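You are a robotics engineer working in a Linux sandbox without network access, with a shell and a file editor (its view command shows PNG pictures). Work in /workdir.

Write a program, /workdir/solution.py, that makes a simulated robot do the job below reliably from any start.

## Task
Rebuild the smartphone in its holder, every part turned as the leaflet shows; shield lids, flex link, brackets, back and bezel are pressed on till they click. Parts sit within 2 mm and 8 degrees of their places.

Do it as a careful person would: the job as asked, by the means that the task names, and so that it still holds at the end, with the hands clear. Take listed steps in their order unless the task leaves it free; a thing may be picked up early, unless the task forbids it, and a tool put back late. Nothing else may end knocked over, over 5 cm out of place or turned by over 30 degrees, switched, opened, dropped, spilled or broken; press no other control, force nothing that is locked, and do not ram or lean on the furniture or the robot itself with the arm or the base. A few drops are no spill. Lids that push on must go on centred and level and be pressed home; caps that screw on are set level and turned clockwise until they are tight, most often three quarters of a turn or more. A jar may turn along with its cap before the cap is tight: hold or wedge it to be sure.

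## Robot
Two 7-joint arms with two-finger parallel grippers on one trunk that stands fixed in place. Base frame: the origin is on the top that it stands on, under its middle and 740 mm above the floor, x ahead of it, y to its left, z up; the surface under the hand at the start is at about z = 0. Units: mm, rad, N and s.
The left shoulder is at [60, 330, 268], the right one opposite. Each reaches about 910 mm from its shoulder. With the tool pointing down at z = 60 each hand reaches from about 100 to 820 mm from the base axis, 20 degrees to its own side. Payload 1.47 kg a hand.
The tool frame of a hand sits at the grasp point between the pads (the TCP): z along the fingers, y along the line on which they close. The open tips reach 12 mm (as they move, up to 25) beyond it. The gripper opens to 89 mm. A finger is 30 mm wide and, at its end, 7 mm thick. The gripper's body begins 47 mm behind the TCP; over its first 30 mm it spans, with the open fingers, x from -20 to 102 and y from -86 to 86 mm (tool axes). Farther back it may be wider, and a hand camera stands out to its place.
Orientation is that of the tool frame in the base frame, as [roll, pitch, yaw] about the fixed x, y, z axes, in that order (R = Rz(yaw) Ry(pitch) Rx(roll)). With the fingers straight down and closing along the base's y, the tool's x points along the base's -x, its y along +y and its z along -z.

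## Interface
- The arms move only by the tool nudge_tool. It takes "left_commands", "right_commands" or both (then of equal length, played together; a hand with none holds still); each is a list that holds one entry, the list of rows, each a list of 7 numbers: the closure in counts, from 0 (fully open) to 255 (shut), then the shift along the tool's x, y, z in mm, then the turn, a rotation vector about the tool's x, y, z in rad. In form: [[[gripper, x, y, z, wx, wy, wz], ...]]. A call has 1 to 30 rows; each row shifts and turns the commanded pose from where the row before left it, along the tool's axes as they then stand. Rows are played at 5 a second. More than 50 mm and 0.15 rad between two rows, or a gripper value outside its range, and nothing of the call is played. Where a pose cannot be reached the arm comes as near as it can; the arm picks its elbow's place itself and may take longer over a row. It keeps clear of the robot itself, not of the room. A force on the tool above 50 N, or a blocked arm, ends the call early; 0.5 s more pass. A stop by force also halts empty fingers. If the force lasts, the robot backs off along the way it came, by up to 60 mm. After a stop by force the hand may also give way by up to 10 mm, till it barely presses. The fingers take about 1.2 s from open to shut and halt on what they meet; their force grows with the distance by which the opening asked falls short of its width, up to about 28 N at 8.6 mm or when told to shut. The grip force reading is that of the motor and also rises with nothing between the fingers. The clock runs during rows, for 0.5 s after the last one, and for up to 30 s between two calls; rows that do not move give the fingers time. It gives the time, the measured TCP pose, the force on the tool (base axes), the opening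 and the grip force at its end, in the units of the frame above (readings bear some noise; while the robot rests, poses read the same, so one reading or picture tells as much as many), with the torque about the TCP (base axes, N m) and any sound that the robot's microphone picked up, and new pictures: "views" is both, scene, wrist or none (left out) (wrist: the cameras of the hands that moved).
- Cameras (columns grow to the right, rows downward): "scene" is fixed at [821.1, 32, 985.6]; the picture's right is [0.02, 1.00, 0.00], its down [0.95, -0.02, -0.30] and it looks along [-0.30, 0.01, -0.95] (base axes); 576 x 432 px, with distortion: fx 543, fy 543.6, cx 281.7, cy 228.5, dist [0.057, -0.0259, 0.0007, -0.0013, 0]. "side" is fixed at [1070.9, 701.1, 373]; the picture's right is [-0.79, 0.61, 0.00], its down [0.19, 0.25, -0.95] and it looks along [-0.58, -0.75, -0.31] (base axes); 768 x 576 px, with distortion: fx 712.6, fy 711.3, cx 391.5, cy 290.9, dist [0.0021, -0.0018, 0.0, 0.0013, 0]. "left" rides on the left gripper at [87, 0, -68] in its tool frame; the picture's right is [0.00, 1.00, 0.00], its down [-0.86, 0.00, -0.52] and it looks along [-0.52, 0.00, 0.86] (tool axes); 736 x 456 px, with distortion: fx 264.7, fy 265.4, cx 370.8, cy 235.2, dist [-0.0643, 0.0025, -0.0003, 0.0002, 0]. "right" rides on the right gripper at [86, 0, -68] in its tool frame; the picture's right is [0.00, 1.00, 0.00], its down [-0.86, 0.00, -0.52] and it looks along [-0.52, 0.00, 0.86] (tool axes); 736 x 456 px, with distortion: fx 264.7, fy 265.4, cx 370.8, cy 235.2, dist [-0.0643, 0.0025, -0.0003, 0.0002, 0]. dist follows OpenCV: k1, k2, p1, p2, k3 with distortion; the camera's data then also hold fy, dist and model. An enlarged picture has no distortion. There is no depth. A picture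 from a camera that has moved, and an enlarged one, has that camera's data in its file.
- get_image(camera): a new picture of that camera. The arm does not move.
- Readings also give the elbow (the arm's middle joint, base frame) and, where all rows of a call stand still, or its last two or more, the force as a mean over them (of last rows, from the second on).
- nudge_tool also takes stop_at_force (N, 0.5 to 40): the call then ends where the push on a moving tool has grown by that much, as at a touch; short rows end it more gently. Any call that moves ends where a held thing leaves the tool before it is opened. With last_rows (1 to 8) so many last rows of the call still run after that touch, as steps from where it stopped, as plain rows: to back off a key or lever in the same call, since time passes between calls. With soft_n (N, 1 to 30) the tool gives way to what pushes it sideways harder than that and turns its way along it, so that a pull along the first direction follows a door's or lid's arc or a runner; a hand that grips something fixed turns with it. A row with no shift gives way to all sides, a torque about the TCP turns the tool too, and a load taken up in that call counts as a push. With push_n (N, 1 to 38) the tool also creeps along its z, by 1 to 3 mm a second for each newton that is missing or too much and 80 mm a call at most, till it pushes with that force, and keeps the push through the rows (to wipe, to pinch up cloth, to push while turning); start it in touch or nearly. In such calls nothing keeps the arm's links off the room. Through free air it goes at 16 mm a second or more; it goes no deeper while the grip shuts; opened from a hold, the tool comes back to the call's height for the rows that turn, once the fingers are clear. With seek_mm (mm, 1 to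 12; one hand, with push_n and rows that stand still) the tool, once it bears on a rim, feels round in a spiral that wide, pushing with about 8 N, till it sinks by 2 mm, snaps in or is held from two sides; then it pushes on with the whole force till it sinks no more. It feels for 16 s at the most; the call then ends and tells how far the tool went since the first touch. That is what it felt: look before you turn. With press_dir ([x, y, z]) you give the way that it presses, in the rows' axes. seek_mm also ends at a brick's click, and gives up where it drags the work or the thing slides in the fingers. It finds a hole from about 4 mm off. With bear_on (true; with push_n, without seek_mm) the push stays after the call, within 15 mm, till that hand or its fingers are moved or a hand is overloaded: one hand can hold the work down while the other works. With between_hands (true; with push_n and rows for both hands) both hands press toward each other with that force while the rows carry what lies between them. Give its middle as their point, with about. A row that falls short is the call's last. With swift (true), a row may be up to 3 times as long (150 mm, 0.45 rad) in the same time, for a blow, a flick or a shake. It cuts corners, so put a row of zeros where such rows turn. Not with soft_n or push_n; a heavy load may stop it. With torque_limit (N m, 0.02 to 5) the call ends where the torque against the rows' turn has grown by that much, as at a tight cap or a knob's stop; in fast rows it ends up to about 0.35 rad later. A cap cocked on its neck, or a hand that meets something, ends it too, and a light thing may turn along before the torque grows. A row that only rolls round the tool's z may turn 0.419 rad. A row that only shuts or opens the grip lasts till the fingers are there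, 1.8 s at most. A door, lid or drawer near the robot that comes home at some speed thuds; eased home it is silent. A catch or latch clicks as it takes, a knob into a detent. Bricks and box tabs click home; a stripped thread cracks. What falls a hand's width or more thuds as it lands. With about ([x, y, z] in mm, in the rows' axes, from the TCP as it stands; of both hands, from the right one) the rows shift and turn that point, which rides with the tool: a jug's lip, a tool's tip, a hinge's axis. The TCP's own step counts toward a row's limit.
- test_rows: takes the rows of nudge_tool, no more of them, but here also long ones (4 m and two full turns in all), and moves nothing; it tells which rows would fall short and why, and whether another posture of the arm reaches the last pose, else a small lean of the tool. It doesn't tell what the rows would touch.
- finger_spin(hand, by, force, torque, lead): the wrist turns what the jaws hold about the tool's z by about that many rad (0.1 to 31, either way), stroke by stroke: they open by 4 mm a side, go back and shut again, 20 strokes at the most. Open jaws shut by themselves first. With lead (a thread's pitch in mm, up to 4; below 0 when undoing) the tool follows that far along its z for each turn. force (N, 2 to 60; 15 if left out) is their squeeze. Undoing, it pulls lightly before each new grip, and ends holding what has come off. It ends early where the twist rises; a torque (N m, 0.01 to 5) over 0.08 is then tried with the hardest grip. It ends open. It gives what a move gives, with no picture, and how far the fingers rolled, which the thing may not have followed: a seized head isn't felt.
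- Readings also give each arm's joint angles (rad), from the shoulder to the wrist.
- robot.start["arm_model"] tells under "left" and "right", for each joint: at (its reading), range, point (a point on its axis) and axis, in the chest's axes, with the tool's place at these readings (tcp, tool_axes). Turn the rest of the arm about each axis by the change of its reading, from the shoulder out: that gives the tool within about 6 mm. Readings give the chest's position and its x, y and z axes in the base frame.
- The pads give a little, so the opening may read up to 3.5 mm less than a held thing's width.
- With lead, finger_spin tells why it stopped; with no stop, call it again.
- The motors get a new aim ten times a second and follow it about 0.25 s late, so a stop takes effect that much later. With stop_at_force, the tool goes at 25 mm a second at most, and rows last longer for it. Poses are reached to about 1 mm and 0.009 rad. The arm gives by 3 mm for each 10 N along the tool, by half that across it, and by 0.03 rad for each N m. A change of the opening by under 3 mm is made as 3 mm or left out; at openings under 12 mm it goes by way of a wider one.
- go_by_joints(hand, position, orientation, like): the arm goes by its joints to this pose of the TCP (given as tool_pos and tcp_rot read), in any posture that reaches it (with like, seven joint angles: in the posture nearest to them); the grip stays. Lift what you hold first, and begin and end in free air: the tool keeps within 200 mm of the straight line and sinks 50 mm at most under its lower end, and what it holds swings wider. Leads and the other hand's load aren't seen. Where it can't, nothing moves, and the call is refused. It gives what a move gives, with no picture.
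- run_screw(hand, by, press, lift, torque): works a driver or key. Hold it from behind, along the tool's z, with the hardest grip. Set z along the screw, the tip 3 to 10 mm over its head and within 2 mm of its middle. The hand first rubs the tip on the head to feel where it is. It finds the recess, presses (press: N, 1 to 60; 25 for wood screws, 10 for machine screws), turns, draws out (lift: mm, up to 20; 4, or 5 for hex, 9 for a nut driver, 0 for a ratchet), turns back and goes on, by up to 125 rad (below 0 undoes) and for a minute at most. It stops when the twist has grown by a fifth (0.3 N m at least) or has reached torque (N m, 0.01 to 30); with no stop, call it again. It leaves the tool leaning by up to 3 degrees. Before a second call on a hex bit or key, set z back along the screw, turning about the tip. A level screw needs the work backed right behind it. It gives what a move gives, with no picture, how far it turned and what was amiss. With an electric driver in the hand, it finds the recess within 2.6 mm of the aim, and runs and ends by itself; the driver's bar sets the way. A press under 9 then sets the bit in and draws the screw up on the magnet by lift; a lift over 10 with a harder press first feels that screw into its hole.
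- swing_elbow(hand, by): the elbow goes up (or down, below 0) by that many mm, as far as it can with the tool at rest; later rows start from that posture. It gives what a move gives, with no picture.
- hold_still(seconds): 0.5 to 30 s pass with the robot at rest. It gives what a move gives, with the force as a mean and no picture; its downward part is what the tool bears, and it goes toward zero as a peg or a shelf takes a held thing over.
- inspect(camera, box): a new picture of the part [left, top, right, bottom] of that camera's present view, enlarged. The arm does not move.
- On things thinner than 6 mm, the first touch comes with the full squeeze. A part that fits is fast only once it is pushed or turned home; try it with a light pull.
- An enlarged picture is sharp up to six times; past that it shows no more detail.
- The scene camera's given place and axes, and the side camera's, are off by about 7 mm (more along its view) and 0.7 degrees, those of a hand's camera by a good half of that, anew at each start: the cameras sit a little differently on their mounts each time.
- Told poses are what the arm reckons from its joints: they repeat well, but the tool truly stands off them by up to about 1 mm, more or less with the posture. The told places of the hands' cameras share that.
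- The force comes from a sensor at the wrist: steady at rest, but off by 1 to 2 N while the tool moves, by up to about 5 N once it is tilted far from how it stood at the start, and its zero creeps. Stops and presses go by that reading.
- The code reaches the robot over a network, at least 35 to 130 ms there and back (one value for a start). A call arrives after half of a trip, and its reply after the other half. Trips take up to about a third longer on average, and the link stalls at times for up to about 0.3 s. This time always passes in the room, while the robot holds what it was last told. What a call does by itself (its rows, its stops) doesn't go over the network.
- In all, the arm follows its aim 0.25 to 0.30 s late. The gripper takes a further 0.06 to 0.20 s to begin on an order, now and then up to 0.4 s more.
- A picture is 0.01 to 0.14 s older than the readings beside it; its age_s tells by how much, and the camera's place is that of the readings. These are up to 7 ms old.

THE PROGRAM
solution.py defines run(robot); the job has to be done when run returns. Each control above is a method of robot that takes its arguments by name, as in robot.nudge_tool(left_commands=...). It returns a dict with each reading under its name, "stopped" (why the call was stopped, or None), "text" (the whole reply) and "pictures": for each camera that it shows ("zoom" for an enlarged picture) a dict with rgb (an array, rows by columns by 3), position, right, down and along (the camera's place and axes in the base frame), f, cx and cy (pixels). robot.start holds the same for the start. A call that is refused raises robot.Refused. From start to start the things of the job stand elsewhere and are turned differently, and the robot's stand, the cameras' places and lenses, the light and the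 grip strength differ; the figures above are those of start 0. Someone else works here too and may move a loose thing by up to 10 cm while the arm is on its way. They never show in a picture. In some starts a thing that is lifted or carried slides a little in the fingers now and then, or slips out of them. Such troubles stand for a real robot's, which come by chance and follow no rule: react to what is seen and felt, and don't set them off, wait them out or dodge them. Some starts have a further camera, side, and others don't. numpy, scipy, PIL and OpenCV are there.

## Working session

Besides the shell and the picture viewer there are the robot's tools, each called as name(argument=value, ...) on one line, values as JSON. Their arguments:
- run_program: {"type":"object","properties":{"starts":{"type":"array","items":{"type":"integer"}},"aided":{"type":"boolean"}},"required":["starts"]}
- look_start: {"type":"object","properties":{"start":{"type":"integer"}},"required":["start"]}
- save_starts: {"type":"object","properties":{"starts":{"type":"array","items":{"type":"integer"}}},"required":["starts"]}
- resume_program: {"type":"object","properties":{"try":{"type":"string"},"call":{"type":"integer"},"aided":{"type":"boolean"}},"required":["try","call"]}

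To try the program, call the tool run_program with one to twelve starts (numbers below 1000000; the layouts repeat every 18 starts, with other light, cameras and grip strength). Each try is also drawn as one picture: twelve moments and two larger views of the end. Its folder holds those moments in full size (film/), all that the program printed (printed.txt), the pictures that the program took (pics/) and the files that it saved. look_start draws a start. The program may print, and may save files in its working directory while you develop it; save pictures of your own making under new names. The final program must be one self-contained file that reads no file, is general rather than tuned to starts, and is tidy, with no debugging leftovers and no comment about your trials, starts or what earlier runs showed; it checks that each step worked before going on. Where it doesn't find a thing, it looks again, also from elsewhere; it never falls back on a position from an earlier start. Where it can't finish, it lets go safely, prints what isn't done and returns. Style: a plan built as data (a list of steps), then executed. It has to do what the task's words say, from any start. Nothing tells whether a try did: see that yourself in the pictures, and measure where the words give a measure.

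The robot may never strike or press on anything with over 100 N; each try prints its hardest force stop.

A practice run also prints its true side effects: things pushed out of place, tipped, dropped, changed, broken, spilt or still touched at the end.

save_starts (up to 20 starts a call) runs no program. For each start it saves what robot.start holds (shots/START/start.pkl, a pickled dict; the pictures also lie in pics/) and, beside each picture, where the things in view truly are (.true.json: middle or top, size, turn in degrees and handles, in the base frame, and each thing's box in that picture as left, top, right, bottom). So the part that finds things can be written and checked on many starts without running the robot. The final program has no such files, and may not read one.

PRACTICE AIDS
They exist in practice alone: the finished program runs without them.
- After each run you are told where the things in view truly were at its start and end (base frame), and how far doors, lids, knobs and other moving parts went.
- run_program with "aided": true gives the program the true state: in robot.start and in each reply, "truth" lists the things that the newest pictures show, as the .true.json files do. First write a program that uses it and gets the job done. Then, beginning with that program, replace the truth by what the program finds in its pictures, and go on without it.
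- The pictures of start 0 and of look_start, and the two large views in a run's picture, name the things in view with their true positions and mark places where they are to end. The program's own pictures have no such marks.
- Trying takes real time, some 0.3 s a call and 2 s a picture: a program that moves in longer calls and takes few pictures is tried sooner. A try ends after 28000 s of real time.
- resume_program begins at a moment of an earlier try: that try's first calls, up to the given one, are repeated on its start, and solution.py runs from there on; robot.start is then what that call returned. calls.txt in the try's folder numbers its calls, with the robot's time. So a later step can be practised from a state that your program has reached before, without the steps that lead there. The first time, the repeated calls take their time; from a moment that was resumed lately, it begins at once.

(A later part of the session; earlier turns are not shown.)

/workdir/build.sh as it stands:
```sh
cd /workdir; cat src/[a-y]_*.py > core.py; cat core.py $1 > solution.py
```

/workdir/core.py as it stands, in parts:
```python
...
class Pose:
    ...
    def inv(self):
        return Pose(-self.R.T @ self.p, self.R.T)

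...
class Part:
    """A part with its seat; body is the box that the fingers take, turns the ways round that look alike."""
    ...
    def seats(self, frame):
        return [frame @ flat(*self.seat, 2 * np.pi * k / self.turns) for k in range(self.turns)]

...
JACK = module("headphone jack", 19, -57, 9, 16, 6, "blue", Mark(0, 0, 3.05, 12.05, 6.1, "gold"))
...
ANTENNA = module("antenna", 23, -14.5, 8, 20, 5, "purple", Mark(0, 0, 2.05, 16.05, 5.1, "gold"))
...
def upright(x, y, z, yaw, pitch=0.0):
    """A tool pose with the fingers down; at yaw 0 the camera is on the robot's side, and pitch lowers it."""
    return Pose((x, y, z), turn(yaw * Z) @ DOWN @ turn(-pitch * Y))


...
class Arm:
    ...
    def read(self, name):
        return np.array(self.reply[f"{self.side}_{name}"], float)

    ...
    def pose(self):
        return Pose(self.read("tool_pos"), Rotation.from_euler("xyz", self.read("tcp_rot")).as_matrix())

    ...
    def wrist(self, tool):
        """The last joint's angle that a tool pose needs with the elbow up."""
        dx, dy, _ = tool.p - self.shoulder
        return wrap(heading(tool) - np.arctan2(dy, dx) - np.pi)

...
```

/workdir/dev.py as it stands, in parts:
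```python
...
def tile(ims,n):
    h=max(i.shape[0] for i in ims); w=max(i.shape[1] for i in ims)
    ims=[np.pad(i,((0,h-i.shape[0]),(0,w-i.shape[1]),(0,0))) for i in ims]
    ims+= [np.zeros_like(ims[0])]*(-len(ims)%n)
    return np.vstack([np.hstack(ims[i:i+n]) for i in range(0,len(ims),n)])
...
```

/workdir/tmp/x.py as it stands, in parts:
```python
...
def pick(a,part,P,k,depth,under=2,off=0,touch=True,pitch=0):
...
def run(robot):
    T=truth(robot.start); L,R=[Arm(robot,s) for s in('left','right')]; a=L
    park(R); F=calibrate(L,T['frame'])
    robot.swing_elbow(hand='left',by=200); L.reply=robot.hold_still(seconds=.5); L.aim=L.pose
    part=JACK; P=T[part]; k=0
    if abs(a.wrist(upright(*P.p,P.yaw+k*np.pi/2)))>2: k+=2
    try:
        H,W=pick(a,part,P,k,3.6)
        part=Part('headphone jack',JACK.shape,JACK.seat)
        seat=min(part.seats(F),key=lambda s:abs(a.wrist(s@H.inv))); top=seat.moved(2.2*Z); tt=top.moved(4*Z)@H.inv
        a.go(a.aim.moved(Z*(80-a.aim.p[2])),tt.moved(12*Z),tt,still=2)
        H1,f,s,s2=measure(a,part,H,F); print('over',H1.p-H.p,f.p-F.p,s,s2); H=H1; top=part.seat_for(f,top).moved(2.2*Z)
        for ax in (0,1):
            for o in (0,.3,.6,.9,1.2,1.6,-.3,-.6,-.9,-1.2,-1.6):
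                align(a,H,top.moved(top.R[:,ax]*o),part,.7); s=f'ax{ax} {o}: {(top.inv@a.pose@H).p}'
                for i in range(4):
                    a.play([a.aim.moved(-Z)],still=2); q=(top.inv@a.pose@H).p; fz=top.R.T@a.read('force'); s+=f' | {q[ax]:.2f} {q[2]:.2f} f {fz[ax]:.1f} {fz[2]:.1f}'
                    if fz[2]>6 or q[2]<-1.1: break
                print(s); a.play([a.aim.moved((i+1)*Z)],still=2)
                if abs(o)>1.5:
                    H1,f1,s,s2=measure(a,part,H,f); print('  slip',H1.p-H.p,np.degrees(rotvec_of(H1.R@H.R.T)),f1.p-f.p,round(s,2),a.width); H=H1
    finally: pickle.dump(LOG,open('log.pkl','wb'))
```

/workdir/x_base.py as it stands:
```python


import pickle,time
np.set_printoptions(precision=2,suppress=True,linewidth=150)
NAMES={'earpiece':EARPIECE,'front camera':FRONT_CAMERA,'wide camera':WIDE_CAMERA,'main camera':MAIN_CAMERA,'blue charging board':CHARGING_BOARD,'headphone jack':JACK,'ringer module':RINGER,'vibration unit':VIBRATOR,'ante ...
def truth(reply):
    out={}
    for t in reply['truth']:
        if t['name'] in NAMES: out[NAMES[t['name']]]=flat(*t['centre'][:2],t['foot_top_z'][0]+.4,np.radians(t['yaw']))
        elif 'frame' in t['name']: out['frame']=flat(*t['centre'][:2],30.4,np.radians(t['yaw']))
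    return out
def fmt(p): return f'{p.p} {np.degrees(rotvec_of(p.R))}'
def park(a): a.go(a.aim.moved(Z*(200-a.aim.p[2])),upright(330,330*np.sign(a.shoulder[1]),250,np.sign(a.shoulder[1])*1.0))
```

run_program(starts=[0], aided=true)

```text
start 0: the program ran to its end; ended at 320 s after 251 calls; force stops 0; side effects: handset base is still touched; handset jack is still touched; picture: runs/016_start0/film.png
truly, at the start (base frame, mm): clamped phone frame middle [576.0, 9.0, 18.0], turned 94.0 degrees; main camera middle [452.0, 124.0, 7.0], turned -127.0 degrees; wide camera middle [397.0, 40.0, 7.0], turned 41.0 degrees; front camera middle [495.0, -181.0, 7.0], turned -97.0 degrees; earpiece middle [403.0, 88.0, 7.0], turned 114.0 degrees; ringer module middle [663.0, 93.0, 7.0], turned -157.0 degrees; headphone jack middle [626.0, 398.0, 7.0], turned -155.0 degrees; vibration unit middle [598.0, 278.0, 7.0], turned 146.0 degrees; antenna module middle [422.0, -35.0, 7.0], turned -162.0 degrees; fingerprint sensor middle [584.0, -274.0, 7.0], turned -153.0 degrees; green main board middle [530.0, -120.0, 15.0], turned 90.0 degrees; blue charging board middle [546.0, 190.0, 16.0], turned 90.0 degrees; smartphone battery middle [565.0, -220.0, 16.0], turned 90.0 degrees; large shield lid middle [610.0, -80.0, 15.0], turned 90.0 degrees; small shield lid middle [610.0, -140.0, 15.0], turned 90.0 degrees; main flex link middle [480.0, 260.0, 14.0], turned 90.0 degrees
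truly, at the end (base frame, mm): clamped phone frame middle [576.0, 9.0, 18.0], turned 94.0 degrees; main camera middle [452.0, 124.0, 7.0], turned -127.0 degrees; wide camera middle [397.0, 40.0, 7.0], turned 41.0 degrees; front camera middle [495.0, -181.0, 7.0], turned -97.0 degrees; earpiece middle [403.0, 88.0, 7.0], turned 114.0 degrees; ringer module middle [663.0, 93.0, 7.0], turned -157.0 degrees; headphone jack middle [633.0, 32.0, 34.0], turned 94.0 degrees; vibration unit middle [598.0, 278.0, 7.0], turned 146.0 degrees; antenna module middle [422.0, -35.0, 7.0], turned -162.0 degrees; fingerprint sensor middle [584.0, -274.0, 7.0], turned -153.0 degrees; green main board middle [530.0, -120.0, 15.0], turned 90.0 degrees; blue charging board middle [546.0, 190.0, 16.0], turned 90.0 degrees; smartphone battery middle [565.0, -220.0, 16.0], turned 90.0 degrees; large shield lid middle [610.0, -80.0, 15.0], turned 90.0 degrees; small shield lid middle [610.0, -140.0, 15.0], turned 90.0 degrees; main flex link middle [480.0, 260.0, 14.0], turned 90.0 degrees
8] | 1.14 -0.12 f -0.0 1.1 | 1.14 -0.32 f 0.2 2.4 | 1.04 -0.32 f 0.7 4.1 | 1.04 -0.32 f 1.3 5.8
ax0 1.6: [ 1.68 -0.04  0.56] | 1.79 -0.24 f -0.3 0.4 | 1.68 -0.34 f 0.2 2.5 | 1.73 -0.35 f 0.6 4.4 | 1.62 -0.35 f 1.2 5.6
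  slip [ 0.04 -0.04  0.01] [0.22 0.38 0.16] [ 0.18 -0.11  0.24] 1.0 16.0
ax0 -0.3: [-0.22 -0.03  1.06] | -0.23 0.06 f 0.1 0.4 | -0.23 -0.14 f 0.1 1.9 | -0.23 -0.34 f 0.8 4.0 | -0.29 -0.55 f 1.3 5.4
ax0 -0.6: [-1.   -0.08  0.98] | -0.79 0.08 f -0.1 0.3 | -0.79 -0.12 f -0.1 2.2 | -0.74 -0.33 f 0.7 4.2 | -0.74 -0.43 f 1.2 5.7
ax0 -0.9: [-0.79  0.01  0.38] | -0.80 0.58 f 0.0 -0.0 | -0.91 -0.12 f 0.2 2.5 | -0.86 -0.33 f 0.7 4.0 | -0.86 -0.43 f 1.5 6.1
ax0 -1.2: [-1.14 -0.2   1.47] | -1.42 0.07 f -0.0 -0.1 | -1.59 -0.23 f 0.1 1.6 | -1.59 -0.23 f 0.9 4.1 | -1.70 -0.23 f 1.6 5.7
ax0 -1.6: [-1.42 -0.13  0.73] | -1.66 0.12 f -0.1 1.4 | -1.66 -0.08 f 0.2 2.3 | -1.66 -0.28 f 0.8 4.1 | -1.66 -0.28 f 0.4 4.9
  slip [-0.01 -0.02  0.  ] [0.18 0.01 0.21] [0.19 0.02 0.21] 1.0 16.0
ax1 0: [-0.03 -0.02  0.75] | 0.04 -0.06 f -0.1 0.8 | 0.04 -0.26 f 0.4 2.5 | 0.04 -0.46 f 1.0 4.3 | -0.06 -0.56 f 1.9 6.1
ax1 0.3: [-0.66  0.39  0.68] | 0.49 -0.12 f -0.2 0.4 | 0.49 -0.22 f 0.3 2.5 | 0.39 -0.32 f 0.9 4.4 | 0.09 -0.52 f 1.4 5.6
ax1 0.6: [0.19 0.65 0.93] | 0.74 0.13 f -0.0 0.3 | 0.29 -0.17 f -1.1 1.7 | -0.05 -0.57 f 0.3 4.2 | -0.05 -0.57 f 0.3 3.9
ax1 0.9: [-0.09  1.06  1.33] | 1.05 0.33 f 0.1 -0.0 | 0.60 0.03 f -0.8 1.6 | -0.04 -0.47 f -0.7 3.4 | -0.04 -0.47 f -1.2 3.4
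ax1 1.2: [0.18 1.61 0.68] | 1.71 -0.22 f -0.0 0.9 | 1.77 -0.32 f 0.6 2.9 | 1.64 -0.33 f 1.3 4.5 | 1.64 -0.33 f 2.0 6.1
ax1 1.6: [-0.1   1.44  0.88] | 1.64 0.08 f 0.1 0.2 | 1.55 0.08 f -0.2 2.5 | 1.50 0.08 f 1.0 4.4 | 1.50 0.08 f 1.6 6.2
  slip [ 0.01 -0.02  0.  ] [0.2  0.07 0.18] [ 0.02  0.13 -0.01] 0.99 16.0
ax1 -0.3: [-0.02 -0.39  0.97] | -0.28 0.17 f -0.1 0.6 | -0.28 -0.13 f 0.4 2.4 | -0.28 -0.13 f 0.3 2.9 | -0.38 -0.23 f 1.1 4.6
ax1 -0.6: [-0.03 -0.59  0.87] | -0.80 0.07 f -0.0 0.5 | -0.90 -0.23 f 0.3 2.2 | -0.90 -0.23 f 0.3 3.0 | -0.90 -0.23 f 1.5 4.6
ax1 -0.9: [ 0.18 -1.31  0.06] | -1.60 -0.14 f -0.4 2.2 | -1.57 -0.33 f -1.2 3.4 | -1.56 -0.43 f -0.5 4.9 | -1.56 -0.43 f -0.5 4.8
ax1 -1.2: [-0.08 -1.19  0.35] | -1.40 -0.15 f -0.3 1.5 | -1.40 -0.15 f 0.8 3.1 | -1.65 -0.14 f 1.2 4.3 | -2.02 -0.44 f 1.0 5.3
ax1 -1.6: [ 0.1  -1.48  0.62] | -1.59 0.22 f 0.5 2.3 | -1.79 -0.08 f 1.1 4.5 | -1.79 -0.18 f 1.8 5.9 | -1.79 -0.18 f 1.8 5.7
  slip [-0.01 -0.01  0.  ] [ 0.19 -0.03  0.2 ] [0.28 0.03 0.06] 0.99 16.0
```

```bash
cd /workdir && head -8 $(ls -d runs/* | tail -1)/printed.txt
```

```text
  mat -0.16 [-0.6 -0.2  2.6]
  pick headphone jack depth 4.15 w 16.0 f 16.6 up 0.10 dx [-0.01  0.34 -0.  ]
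  held [-0.13 -0.48  0.  ] turn [-0.11 -1.14 -0.02] 0.77 w 16.0
over [-0.03 -0.12  0.  ] [0.05 0.14 0.05] 0.7876891493797302 0.9309121370315552
ax0 0: [-0.03 -0.08  0.49] | -0.13 0.09 f 0.0 1.0 | -0.18 -0.02 f 0.0 2.3 | -0.18 -0.22 f 0.5 3.9 | -0.19 -0.42 f 1.1 5.3
ax0 0.3: [-0.3  -0.05  1.  ] | -0.20 0.30 f 0.1 0.6 | -0.31 0.10 f 0.2 2.1 | -0.31 -0.10 f 0.5 3.8 | -0.31 -0.20 f 1.1 5.6
ax0 0.6: [0.59 0.09 0.53] | 0.39 0.23 f -0.3 0.9 | 0.45 0.13 f 0.0 2.4 | 0.44 -0.07 f 0.4 4.0 | 0.44 -0.17 f 0.9 5.9
ax0 0.9: [0.81 0.14 0.62] | 0.74 0.13 f -0.2 1.2 | 0.69 -0.08 f -0.0 2.2 | 0.69 -0.28 f 0.3 3.9 | 0.69 -0.38 f 0.8 5.5
```

```bash
cd /workdir && python - <<'E'
s=open('x_cap.py').read()
s=s.replace("        H,W=pick(a,part,P,k,3.6)\n","""        seat=min(part.seats(F),key=lambda s:abs(a.wrist(upright(*s.p,s.yaw+k*np.pi/2)))); sg=np.sign(upright(0,0,0,seat.yaw+k*np.pi/2).R[:,0]@F.R[:,0])
        H,W=pick(a,part,P,k,3.6,off=sg*10)
""").replace("(0,.3,.6,.9,1.2,1.6,-.3,-.6,-.9,-1.2,-1.6)","(0,.4,.7,1.,1.3,1.7,-.4,-.7,-1.,-1.3,-1.7)").replace("f'ax{ax} {o}: {(top.inv@a.pose@H).p}'","f'ax{ax} {(top.inv@a.pose@H).p[:2]}'")
open('x_cap.py','w').write(s)
E
cat x_base.py x_lib.py x_cap.py > tmp/x.py; sh build.sh tmp/x.py; python -c "import solution"
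```

```text
(no output)
```

run_program(starts=[0], aided=true)

```text
start 0: the program ran to its end; ended at 343 s after 269 calls; force stops 0; side effects: none; picture: runs/017_start0/film.png
truly, at the start (base frame, mm): clamped phone frame middle [576.0, 9.0, 18.0], turned 94.0 degrees; main camera middle [452.0, 124.0, 7.0], turned -127.0 degrees; wide camera middle [397.0, 40.0, 7.0], turned 41.0 degrees; front camera middle [495.0, -181.0, 7.0], turned -97.0 degrees; earpiece middle [403.0, 88.0, 7.0], turned 114.0 degrees; ringer module middle [663.0, 93.0, 7.0], turned -157.0 degrees; headphone jack middle [626.0, 398.0, 7.0], turned -155.0 degrees; vibration unit middle [598.0, 278.0, 7.0], turned 146.0 degrees; antenna module middle [422.0, -35.0, 7.0], turned -162.0 degrees; fingerprint sensor middle [584.0, -274.0, 7.0], turned -153.0 degrees; green main board middle [530.0, -120.0, 15.0], turned 90.0 degrees; blue charging board middle [546.0, 190.0, 16.0], turned 90.0 degrees; smartphone battery middle [565.0, -220.0, 16.0], turned 90.0 degrees; large shield lid middle [610.0, -80.0, 15.0], turned 90.0 degrees; small shield lid middle [610.0, -140.0, 15.0], turned 90.0 degrees; main flex link middle [480.0, 260.0, 14.0], turned 90.0 degrees
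truly, at the end (base frame, mm): clamped phone frame middle [576.0, 9.0, 18.0], turned 94.0 degrees; main camera middle [452.0, 124.0, 7.0], turned -127.0 degrees; wide camera middle [397.0, 40.0, 7.0], turned 41.0 degrees; front camera middle [495.0, -181.0, 7.0], turned -97.0 degrees; earpiece middle [403.0, 88.0, 7.0], turned 114.0 degrees; ringer module middle [663.0, 93.0, 7.0], turned -157.0 degrees; headphone jack middle [626.0, 398.0, 7.0], turned -155.0 degrees; vibration unit middle [598.0, 278.0, 7.0], turned 146.0 degrees; antenna module middle [422.0, -35.0, 7.0], turned -162.0 degrees; fingerprint sensor middle [584.0, -274.0, 7.0], turned -153.0 degrees; green main board middle [530.0, -120.0, 15.0], turned 90.0 degrees; blue charging board middle [546.0, 190.0, 16.0], turned 90.0 degrees; smartphone battery middle [565.0, -220.0, 16.0], turned 90.0 degrees; large shield lid middle [610.0, -80.0, 15.0], turned 90.0 degrees; small shield lid middle [610.0, -140.0, 15.0], turned 90.0 degrees; main flex link middle [480.0, 260.0, 14.0], turned 90.0 degrees
.48 f 0.0 2.3 | 0.44 -0.68 f 0.5 4.0 | 0.54 -0.68 f 1.0 5.8
ax0 [1.76 0.28] | 1.01 -0.55 f -0.0 0.1 | 1.00 -0.85 f -0.2 1.5 | 0.99 -1.05 f 0.0 2.6 | 0.98 -1.25 f 0.7 4.1
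ax0 [2.39 0.42] | 2.09 -0.11 f -0.1 -0.0 | 1.98 -0.51 f -0.1 1.5 | 1.98 -0.61 f 0.2 2.6 | 2.27 -1.01 f 0.6 4.1
ax0 [1.67 0.05] | 1.63 -0.31 f -0.1 1.4 | 1.64 -0.72 f 0.6 3.6 | 1.63 -0.72 f 0.9 3.9 | 1.63 -0.92 f 1.3 5.4
  slip [0.62 0.07 0.03] [ 0.05 -0.11 -0.  ] [ 0.22 -0.19  0.42] 0.26 14.1
ax0 [-0.41  0.07] | -0.30 -0.10 f -0.2 0.3 | -0.30 -0.40 f 0.0 1.9 | -0.31 -0.40 f 0.4 3.2 | -0.31 -0.50 f 0.8 4.1
ax0 [-1.01 -0.01] | -0.89 -0.31 f 0.1 0.2 | -0.99 -0.51 f 0.3 2.1 | -1.00 -0.70 f 0.8 3.9 | -1.00 -0.70 f 0.6 3.9
ax0 [-1.27 -0.17] | -1.34 -0.19 f -0.3 1.5 | -1.29 -0.52 f 0.4 4.0 | -1.29 -0.52 f 0.5 4.0 | -1.30 -0.72 f 1.0 5.7
ax0 [-2.06 -0.38] | -2.16 -0.36 f 0.1 0.2 | -2.27 -0.66 f 0.3 1.5 | -2.28 -0.66 f 0.4 2.9 | -2.33 -0.64 f 0.7 4.0
ax0 [-1.6  0. ] | -1.81 -0.09 f 0.1 1.6 | -2.01 -0.29 f 0.2 2.4 | -2.02 -0.59 f 0.7 3.8 | -2.03 -0.79 f 1.5 5.4
  slip [0.38 0.02 0.02] [-0.31 -0.03  0.35] [ 0.34 -0.32  0.14] 0.25 14.1
ax1 [-0.03  0.41] | 0.43 0.53 f -0.0 0.3 | 0.43 -0.37 f -0.6 0.6 | 0.33 -0.57 f 0.1 2.4 | 0.23 -0.77 f 0.8 4.1
ax1 [0.   0.24] | 0.44 -0.11 f -0.1 0.4 | 0.24 -0.49 f -0.2 1.7 | 0.14 -0.59 f 0.3 2.7 | -0.12 -0.80 f 1.2 4.5
ax1 [0.3  0.99] | 0.01 0.09 f 0.0 0.4 | -0.20 -0.71 f -0.1 0.8 | -0.20 -0.91 f 0.2 2.1 | -0.28 -1.11 f 0.9 3.9
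ax1 [-0.59  1.44] | 1.54 -0.48 f -0.2 0.7 | 1.44 -0.68 f 0.4 2.5 | 1.44 -0.78 f 1.1 4.1 | 1.36 -0.88 f 1.9 6.0
ax1 [0.01 1.29] | 1.59 -0.47 f 0.1 0.2 | 1.39 -0.77 f -0.1 1.7 | 1.29 -0.97 f 0.1 2.8 | 1.19 -1.07 f 1.0 4.3
ax1 [0.23 1.55] | 1.35 -0.22 f -0.4 1.7 | 1.28 -0.42 f 0.1 2.9 | 1.29 -0.62 f 0.6 4.6 | 1.19 -0.72 f 1.8 6.3
  slip [-0.76  0.01 -0.  ] [-0.25  0.19  0.31] [ 0.55 -0.27  0.38] 0.24 14.1
ax1 [-0.46 -0.17] | -0.18 -0.07 f -0.4 0.3 | -0.28 -0.36 f -0.5 1.8 | -0.38 -0.47 f -0.1 2.8 | -0.56 -0.67 f 0.9 4.6
ax1 [-0.75 -0.89] | -0.99 0.16 f -0.2 0.4 | -1.09 -0.24 f -0.1 1.6 | -1.19 -0.34 f 0.2 2.8 | -1.17 -0.54 f 0.7 4.5
ax1 [ 0.56 -0.52] | -0.52 0.18 f -0.1 1.0 | -0.46 -0.02 f 0.1 2.5 | -0.55 -0.22 f 0.9 4.2 | -0.65 -0.62 f 1.6 5.6
ax1 [-0.06 -1.08] | -1.18 -0.12 f -0.2 0.4 | -1.17 -0.02 f -0.2 0.3 | -1.58 -1.02 f 0.1 2.5 | -1.68 -1.02 f 1.2 4.5
ax1 [-0.14 -1.74] | -1.74 0.38 f -0.3 0.3 | -1.56 -0.82 f 0.1 2.6 | -1.57 -0.92 f 0.2 2.8 | -1.67 -0.90 f 1.3 4.7
  slip [-1.17  0.02 -0.03] [-0.07  0.31  0.02] [ 0.3  -0.2   0.14] 0.27 14.1
```

```bash
cd /workdir && head -6 $(ls -d runs/* | tail -1)/printed.txt
```

```text
  mat 6.7 [0.5 0.1 1.7]
  pick headphone jack depth 4.05 w 14.1 f 0.1 up 1.00 dx [ 0.18  0.4  -0.  ]
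  held [ 0.08  0.44 -0.  ] turn [0.01 0.02 0.07] 0.28 w 14.1
over [-0.03 -0.06 -0.  ] [-0.18 -0.11  0.27] 0.3766730725765228 0.9908610582351685
ax0 [ 0.2  -0.37] | -0.10 -0.16 f -0.2 0.3 | -0.11 -0.46 f 0.0 1.9 | -0.12 -0.56 f 0.7 3.7 | 0.08 -0.46 f 1.2 5.3
ax0 [ 0.5  -0.47] | 0.73 0.03 f 0.2 0.2 | 0.63 -0.37 f -0.1 1.8 | 0.62 -0.47 f 0.6 3.9 | 0.52 -0.67 f 1.2 5.3
```

```bash
cd /workdir && ls runs/017_start0/pics | head -30; python -c "
import cv2,glob,numpy as np
from dev import tile
f=sorted(glob.glob('runs/017_start0/pics/*zoom*.png'))[6:10]; print(f)
cv2.imwrite('tmp/a.png',cv2.resize(tile([cv2.imread(x) for x in f],4),None,fx=.6,fy=.6,interpolation=cv2.INTER_AREA))"
```

```text
000_left.json
000_left.png
000_right.json
000_right.png
000_scene.json
000_scene.png
000_side.json
000_side.png
004_zoom.json
004_zoom.png
006_zoom.json
006_zoom.png
009_zoom.json
009_zoom.png
011_zoom.json
011_zoom.png
014_zoom.json
014_zoom.png
016_zoom.json
016_zoom.png
022_zoom.json
022_zoom.png
024_zoom.json
024_zoom.png
031_zoom.json
031_zoom.png
036_zoom.json
036_zoom.png
038_zoom.json
038_zoom.png
['runs/017_start0/pics/022_zoom.png', 'runs/017_start0/pics/024_zoom.png', 'runs/017_start0/pics/031_zoom.png', 'runs/017_start0/pics/036_zoom.png']
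```

View /workdir/tmp/a.png

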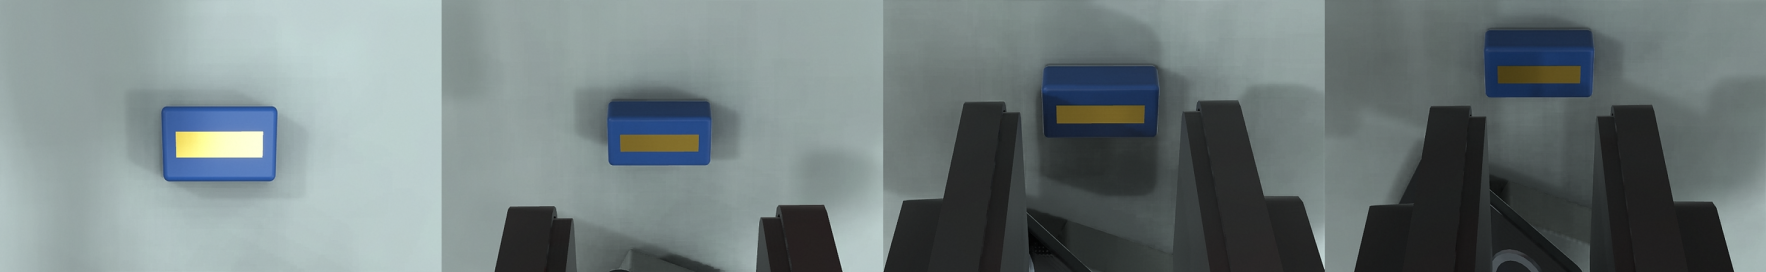

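```bash
cd /workdir && python - <<'E'
s=open('x_cap.py').read()
s=s.replace("part=JACK; P=T[part]; k=0","part=ANTENNA; P=T[part]; k=1").replace("H,W=pick(a,part,P,k,3.6,off=sg*10)","H,W=pick(a,part,P,k,3.3)\n        assert abs(a.width-W)<.5").replace("        part=Part('headphone jack',JACK.shape,JACK.seat)\n","")
open('x_cap.py','w').write(s)
E
cat x_base.py x_lib.py x_cap.py > tmp/x.py; sh build.sh tmp/x.py; python -c "import solution"
```

```text
(no output)
```

run_program(starts=[0], aided=true)

```text
start 0: the program ran to its end; ended at 296 s after 230 calls; force stops 0; side effects: handset aerial is still touched; picture: runs/018_start0/film.png
truly, at the start (base frame, mm): clamped phone frame middle [576.0, 9.0, 18.0], turned 94.0 degrees; main camera middle [452.0, 124.0, 7.0], turned -127.0 degrees; wide camera middle [397.0, 40.0, 7.0], turned 41.0 degrees; front camera middle [495.0, -181.0, 7.0], turned -97.0 degrees; earpiece middle [403.0, 88.0, 7.0], turned 114.0 degrees; ringer module middle [663.0, 93.0, 7.0], turned -157.0 degrees; headphone jack middle [626.0, 398.0, 7.0], turned -155.0 degrees; vibration unit middle [598.0, 278.0, 7.0], turned 146.0 degrees; antenna module middle [422.0, -35.0, 7.0], turned -162.0 degrees; fingerprint sensor middle [584.0, -274.0, 7.0], turned -153.0 degrees; green main board middle [530.0, -120.0, 15.0], turned 90.0 degrees; blue charging board middle [546.0, 190.0, 16.0], turned 90.0 degrees; smartphone battery middle [565.0, -220.0, 16.0], turned 90.0 degrees; large shield lid middle [610.0, -80.0, 15.0], turned 90.0 degrees; small shield lid middle [610.0, -140.0, 15.0], turned 90.0 degrees; main flex link middle [480.0, 260.0, 14.0], turned 90.0 degrees
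truly, at the end (base frame, mm): clamped phone frame middle [576.0, 9.0, 18.0], turned 94.0 degrees; main camera middle [452.0, 124.0, 7.0], turned -127.0 degrees; wide camera middle [397.0, 40.0, 7.0], turned 41.0 degrees; front camera middle [495.0, -181.0, 7.0], turned -97.0 degrees; earpiece middle [403.0, 88.0, 7.0], turned 114.0 degrees; ringer module middle [663.0, 93.0, 7.0], turned -157.0 degrees; headphone jack middle [626.0, 398.0, 7.0], turned -155.0 degrees; vibration unit middle [598.0, 278.0, 7.0], turned 146.0 degrees; antenna module middle [588.0, 32.0, 34.0], turned -86.0 degrees; fingerprint sensor middle [584.0, -274.0, 7.0], turned -153.0 degrees; green main board middle [530.0, -120.0, 15.0], turned 90.0 degrees; blue charging board middle [546.0, 190.0, 16.0], turned 90.0 degrees; smartphone battery middle [565.0, -220.0, 16.0], turned 90.0 degrees; large shield lid middle [610.0, -80.0, 15.0], turned 90.0 degrees; small shield lid middle [610.0, -140.0, 15.0], turned 90.0 degrees; main flex link middle [480.0, 260.0, 14.0], turned 90.0 degrees
0.52 -0.  ] turn [-0.1  -0.25  0.2 ] 0.71 w 8.0
over [ 0.19 -0.03 -0.  ] [0.39 0.15 0.5 ] 0.7709483504295349 0.9828177094459534
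ax0 [0.13 0.12] | -0.18 -0.82 f 0.0 0.2 | -0.09 -1.92 f -0.3 -0.0
ax0 [0.62 0.47] | 0.49 -0.12 f 0.1 0.1 | 0.52 -0.52 f 0.2 0.9 | 0.62 -0.52 f -0.3 2.6 | 0.74 -0.52 f -0.8 3.9
ax0 [ 0.35 -0.39] | 0.49 -0.42 f 0.2 -0.1 | 0.56 -0.72 f 0.1 1.4 | 0.57 -0.72 f -0.1 2.7 | 0.67 -0.72 f -0.6 4.4
ax0 [ 0.45 -0.51] | 0.59 0.08 f 0.0 -0.1 | 0.61 -0.62 f 0.2 0.8 | 0.62 -0.62 f -0.5 2.7 | 0.73 -0.62 f -1.0 4.3
ax0 [1.46 0.1 ] | 1.46 0.08 f 0.2 -0.1 | 1.66 -0.72 f 0.0 0.5 | 1.76 -0.72 f -0.1 2.5 | 1.87 -0.72 f -0.5 4.4
ax0 [ 1.07 -0.01] | 1.27 0.70 f -0.1 0.1 | 1.27 -0.50 f 0.0 0.0 | 1.41 -0.70 f 0.1 2.0 | 1.41 -0.70 f -0.6 4.5
  slip [-0.08 -0.01 -0.  ] [-0.05 -0.07  0.07] [-0.1  -0.12 -0.  ] 0.79 8.0
ax0 [-0.29  0.06] | -0.39 -0.20 f 0.3 0.1 | 0.01 -1.10 f 0.0 0.2
ax0 [-0.72 -0.04] | -0.73 -0.50 f 0.4 0.2 | -0.93 -1.50 f -0.1 0.1
ax0 [-1.2   0.58] | -1.02 0.51 f -0.2 0.4 | -1.12 -0.39 f 0.1 0.5 | -0.92 -1.19 f 0.5 0.9
ax0 [-1.95 -0.29] | -1.85 0.58 f 0.0 0.0 | -1.84 -0.52 f 0.1 0.3 | -1.62 -0.52 f 0.2 2.4 | -1.62 -0.52 f -0.4 4.5
ax0 [-1.69  0.05] | -1.79 -0.62 f -0.3 0.2 | -1.58 -0.71 f 0.0 2.3 | -1.53 -0.71 f 0.2 3.5 | -0.74 -2.72 f 0.6 2.8
  slip [-0.03  0.   -0.  ] [ 0.02 -0.11  0.03] [-0.05 -0.16  0.26] 0.79 8.0
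ax1 [0.04 0.08] | -0.01 0.19 f 0.3 0.3 | -0.20 -0.81 f 0.0 0.2 | 0.08 -2.11 f 0.1 0.4
ax1 [0.05 0.36] | 0.46 -0.01 f 0.1 0.3 | 0.56 -1.41 f 0.2 0.1
ax1 [-0.29  0.12] | -0.09 -0.50 f 0.1 0.4 | 0.33 -1.20 f 0.0 0.8
ax1 [-0.05  0.94] | 1.24 -0.27 f 0.2 0.4 | 1.03 -0.97 f 0.2 1.1 | 1.03 -0.97 f -0.6 2.7 | 1.14 -0.97 f -1.4 4.5
ax1 [0.4  1.65] | 1.55 -0.82 f 0.0 0.3 | 1.77 -0.92 f 0.0 2.0 | 1.87 -0.92 f -1.1 4.4 | 1.97 -1.02 f -0.9 4.5
ax1 [0.09 1.81] | 1.82 -0.32 f -0.3 0.5 | 2.03 -0.72 f 0.5 1.5 | 2.02 -0.72 f -0.6 2.7 | 2.21 -0.72 f -1.1 4.4
  slip [-0.13 -0.    0.  ] [ 0.06  0.33 -0.02] [-0.24 -0.06 -0.1 ] 0.76 8.0
ax1 [0.81 0.03] | -0.07 -0.14 f 0.1 0.4 | 0.14 -0.94 f 0.5 1.0 | 0.14 -0.94 f -0.5 2.9 | 0.48 -0.94 f -0.9 4.3
ax1 [ 0.11 -0.77] | -0.76 -0.53 f 0.2 0.3 | -0.76 -1.03 f 0.6 0.9 | -0.40 -1.23 f 0.6 2.2
ax1 [-0.01 -1.06] | -1.08 -0.33 f 0.2 0.5 | -1.06 -1.13 f 0.9 0.9
ax1 [-0.24 -0.71] | -1.22 -0.23 f 0.2 0.4 | -0.72 -1.13 f 0.8 0.8
ax1 [-0.12 -1.57] | -1.57 -0.59 f 0.0 0.5 | -1.38 -1.00 f 0.4 1.5 | -1.38 -0.99 f -0.1 3.0 | -1.34 -1.00 f -0.7 4.6
  slip [ 0.05  0.01 -0.  ] [ 0.02 -0.26 -0.1 ] [-0.04 -0.3  -0.14] 0.76 8.0
```

```bash
cd /workdir && head -7 $(ls -d runs/* | tail -1)/printed.txt
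```

```text
  mat -0.38 [-0.6  0.9  2.6]
  pick antenna depth 2.86 w 8.0 f 21.3 up -0.10 dx [ 0.09 -0.21  0.  ]
  held [-0.15 -0.52 -0.  ] turn [-0.1  -0.25  0.2 ] 0.71 w 8.0
over [ 0.19 -0.03 -0.  ] [0.39 0.15 0.5 ] 0.7709483504295349 0.9828177094459534
ax0 [0.13 0.12] | -0.18 -0.82 f 0.0 0.2 | -0.09 -1.92 f -0.3 -0.0
ax0 [0.62 0.47] | 0.49 -0.12 f 0.1 0.1 | 0.52 -0.52 f 0.2 0.9 | 0.62 -0.52 f -0.3 2.6 | 0.74 -0.52 f -0.8 3.9
ax0 [ 0.35 -0.39] | 0.49 -0.42 f 0.2 -0.1 | 0.56 -0.72 f 0.1 1.4 | 0.57 -0.72 f -0.1 2.7 | 0.67 -0.72 f -0.6 4.4
```

```bash
cd /workdir; wc -l src/* *.py; cat build.sh
```

```text
   146 src/a_geom.py
   190 src/b_model.py
   128 src/c_parts.py
   129 src/d_arm.py
    85 src/e_sight.py
   678 core.py
    53 dev.py
    19 dv.py
    40 fit_cal.py
    39 fit_frame.py
    77 lib0.py
    12 lv.py
    23 m_cal.py
    45 m_parts.py
    10 m_parts2.py
    16 m_parts3.py
   765 solution.py
    25 t1.py
    13 x_base.py
    16 x_cal.py
    23 x_cap.py
    26 x_grip.py
    79 x_ins.py
    51 x_lib.py
  2688 total
cd /workdir; cat src/[a-y]_*.py > core.py; cat core.py $1 > solution.py
```

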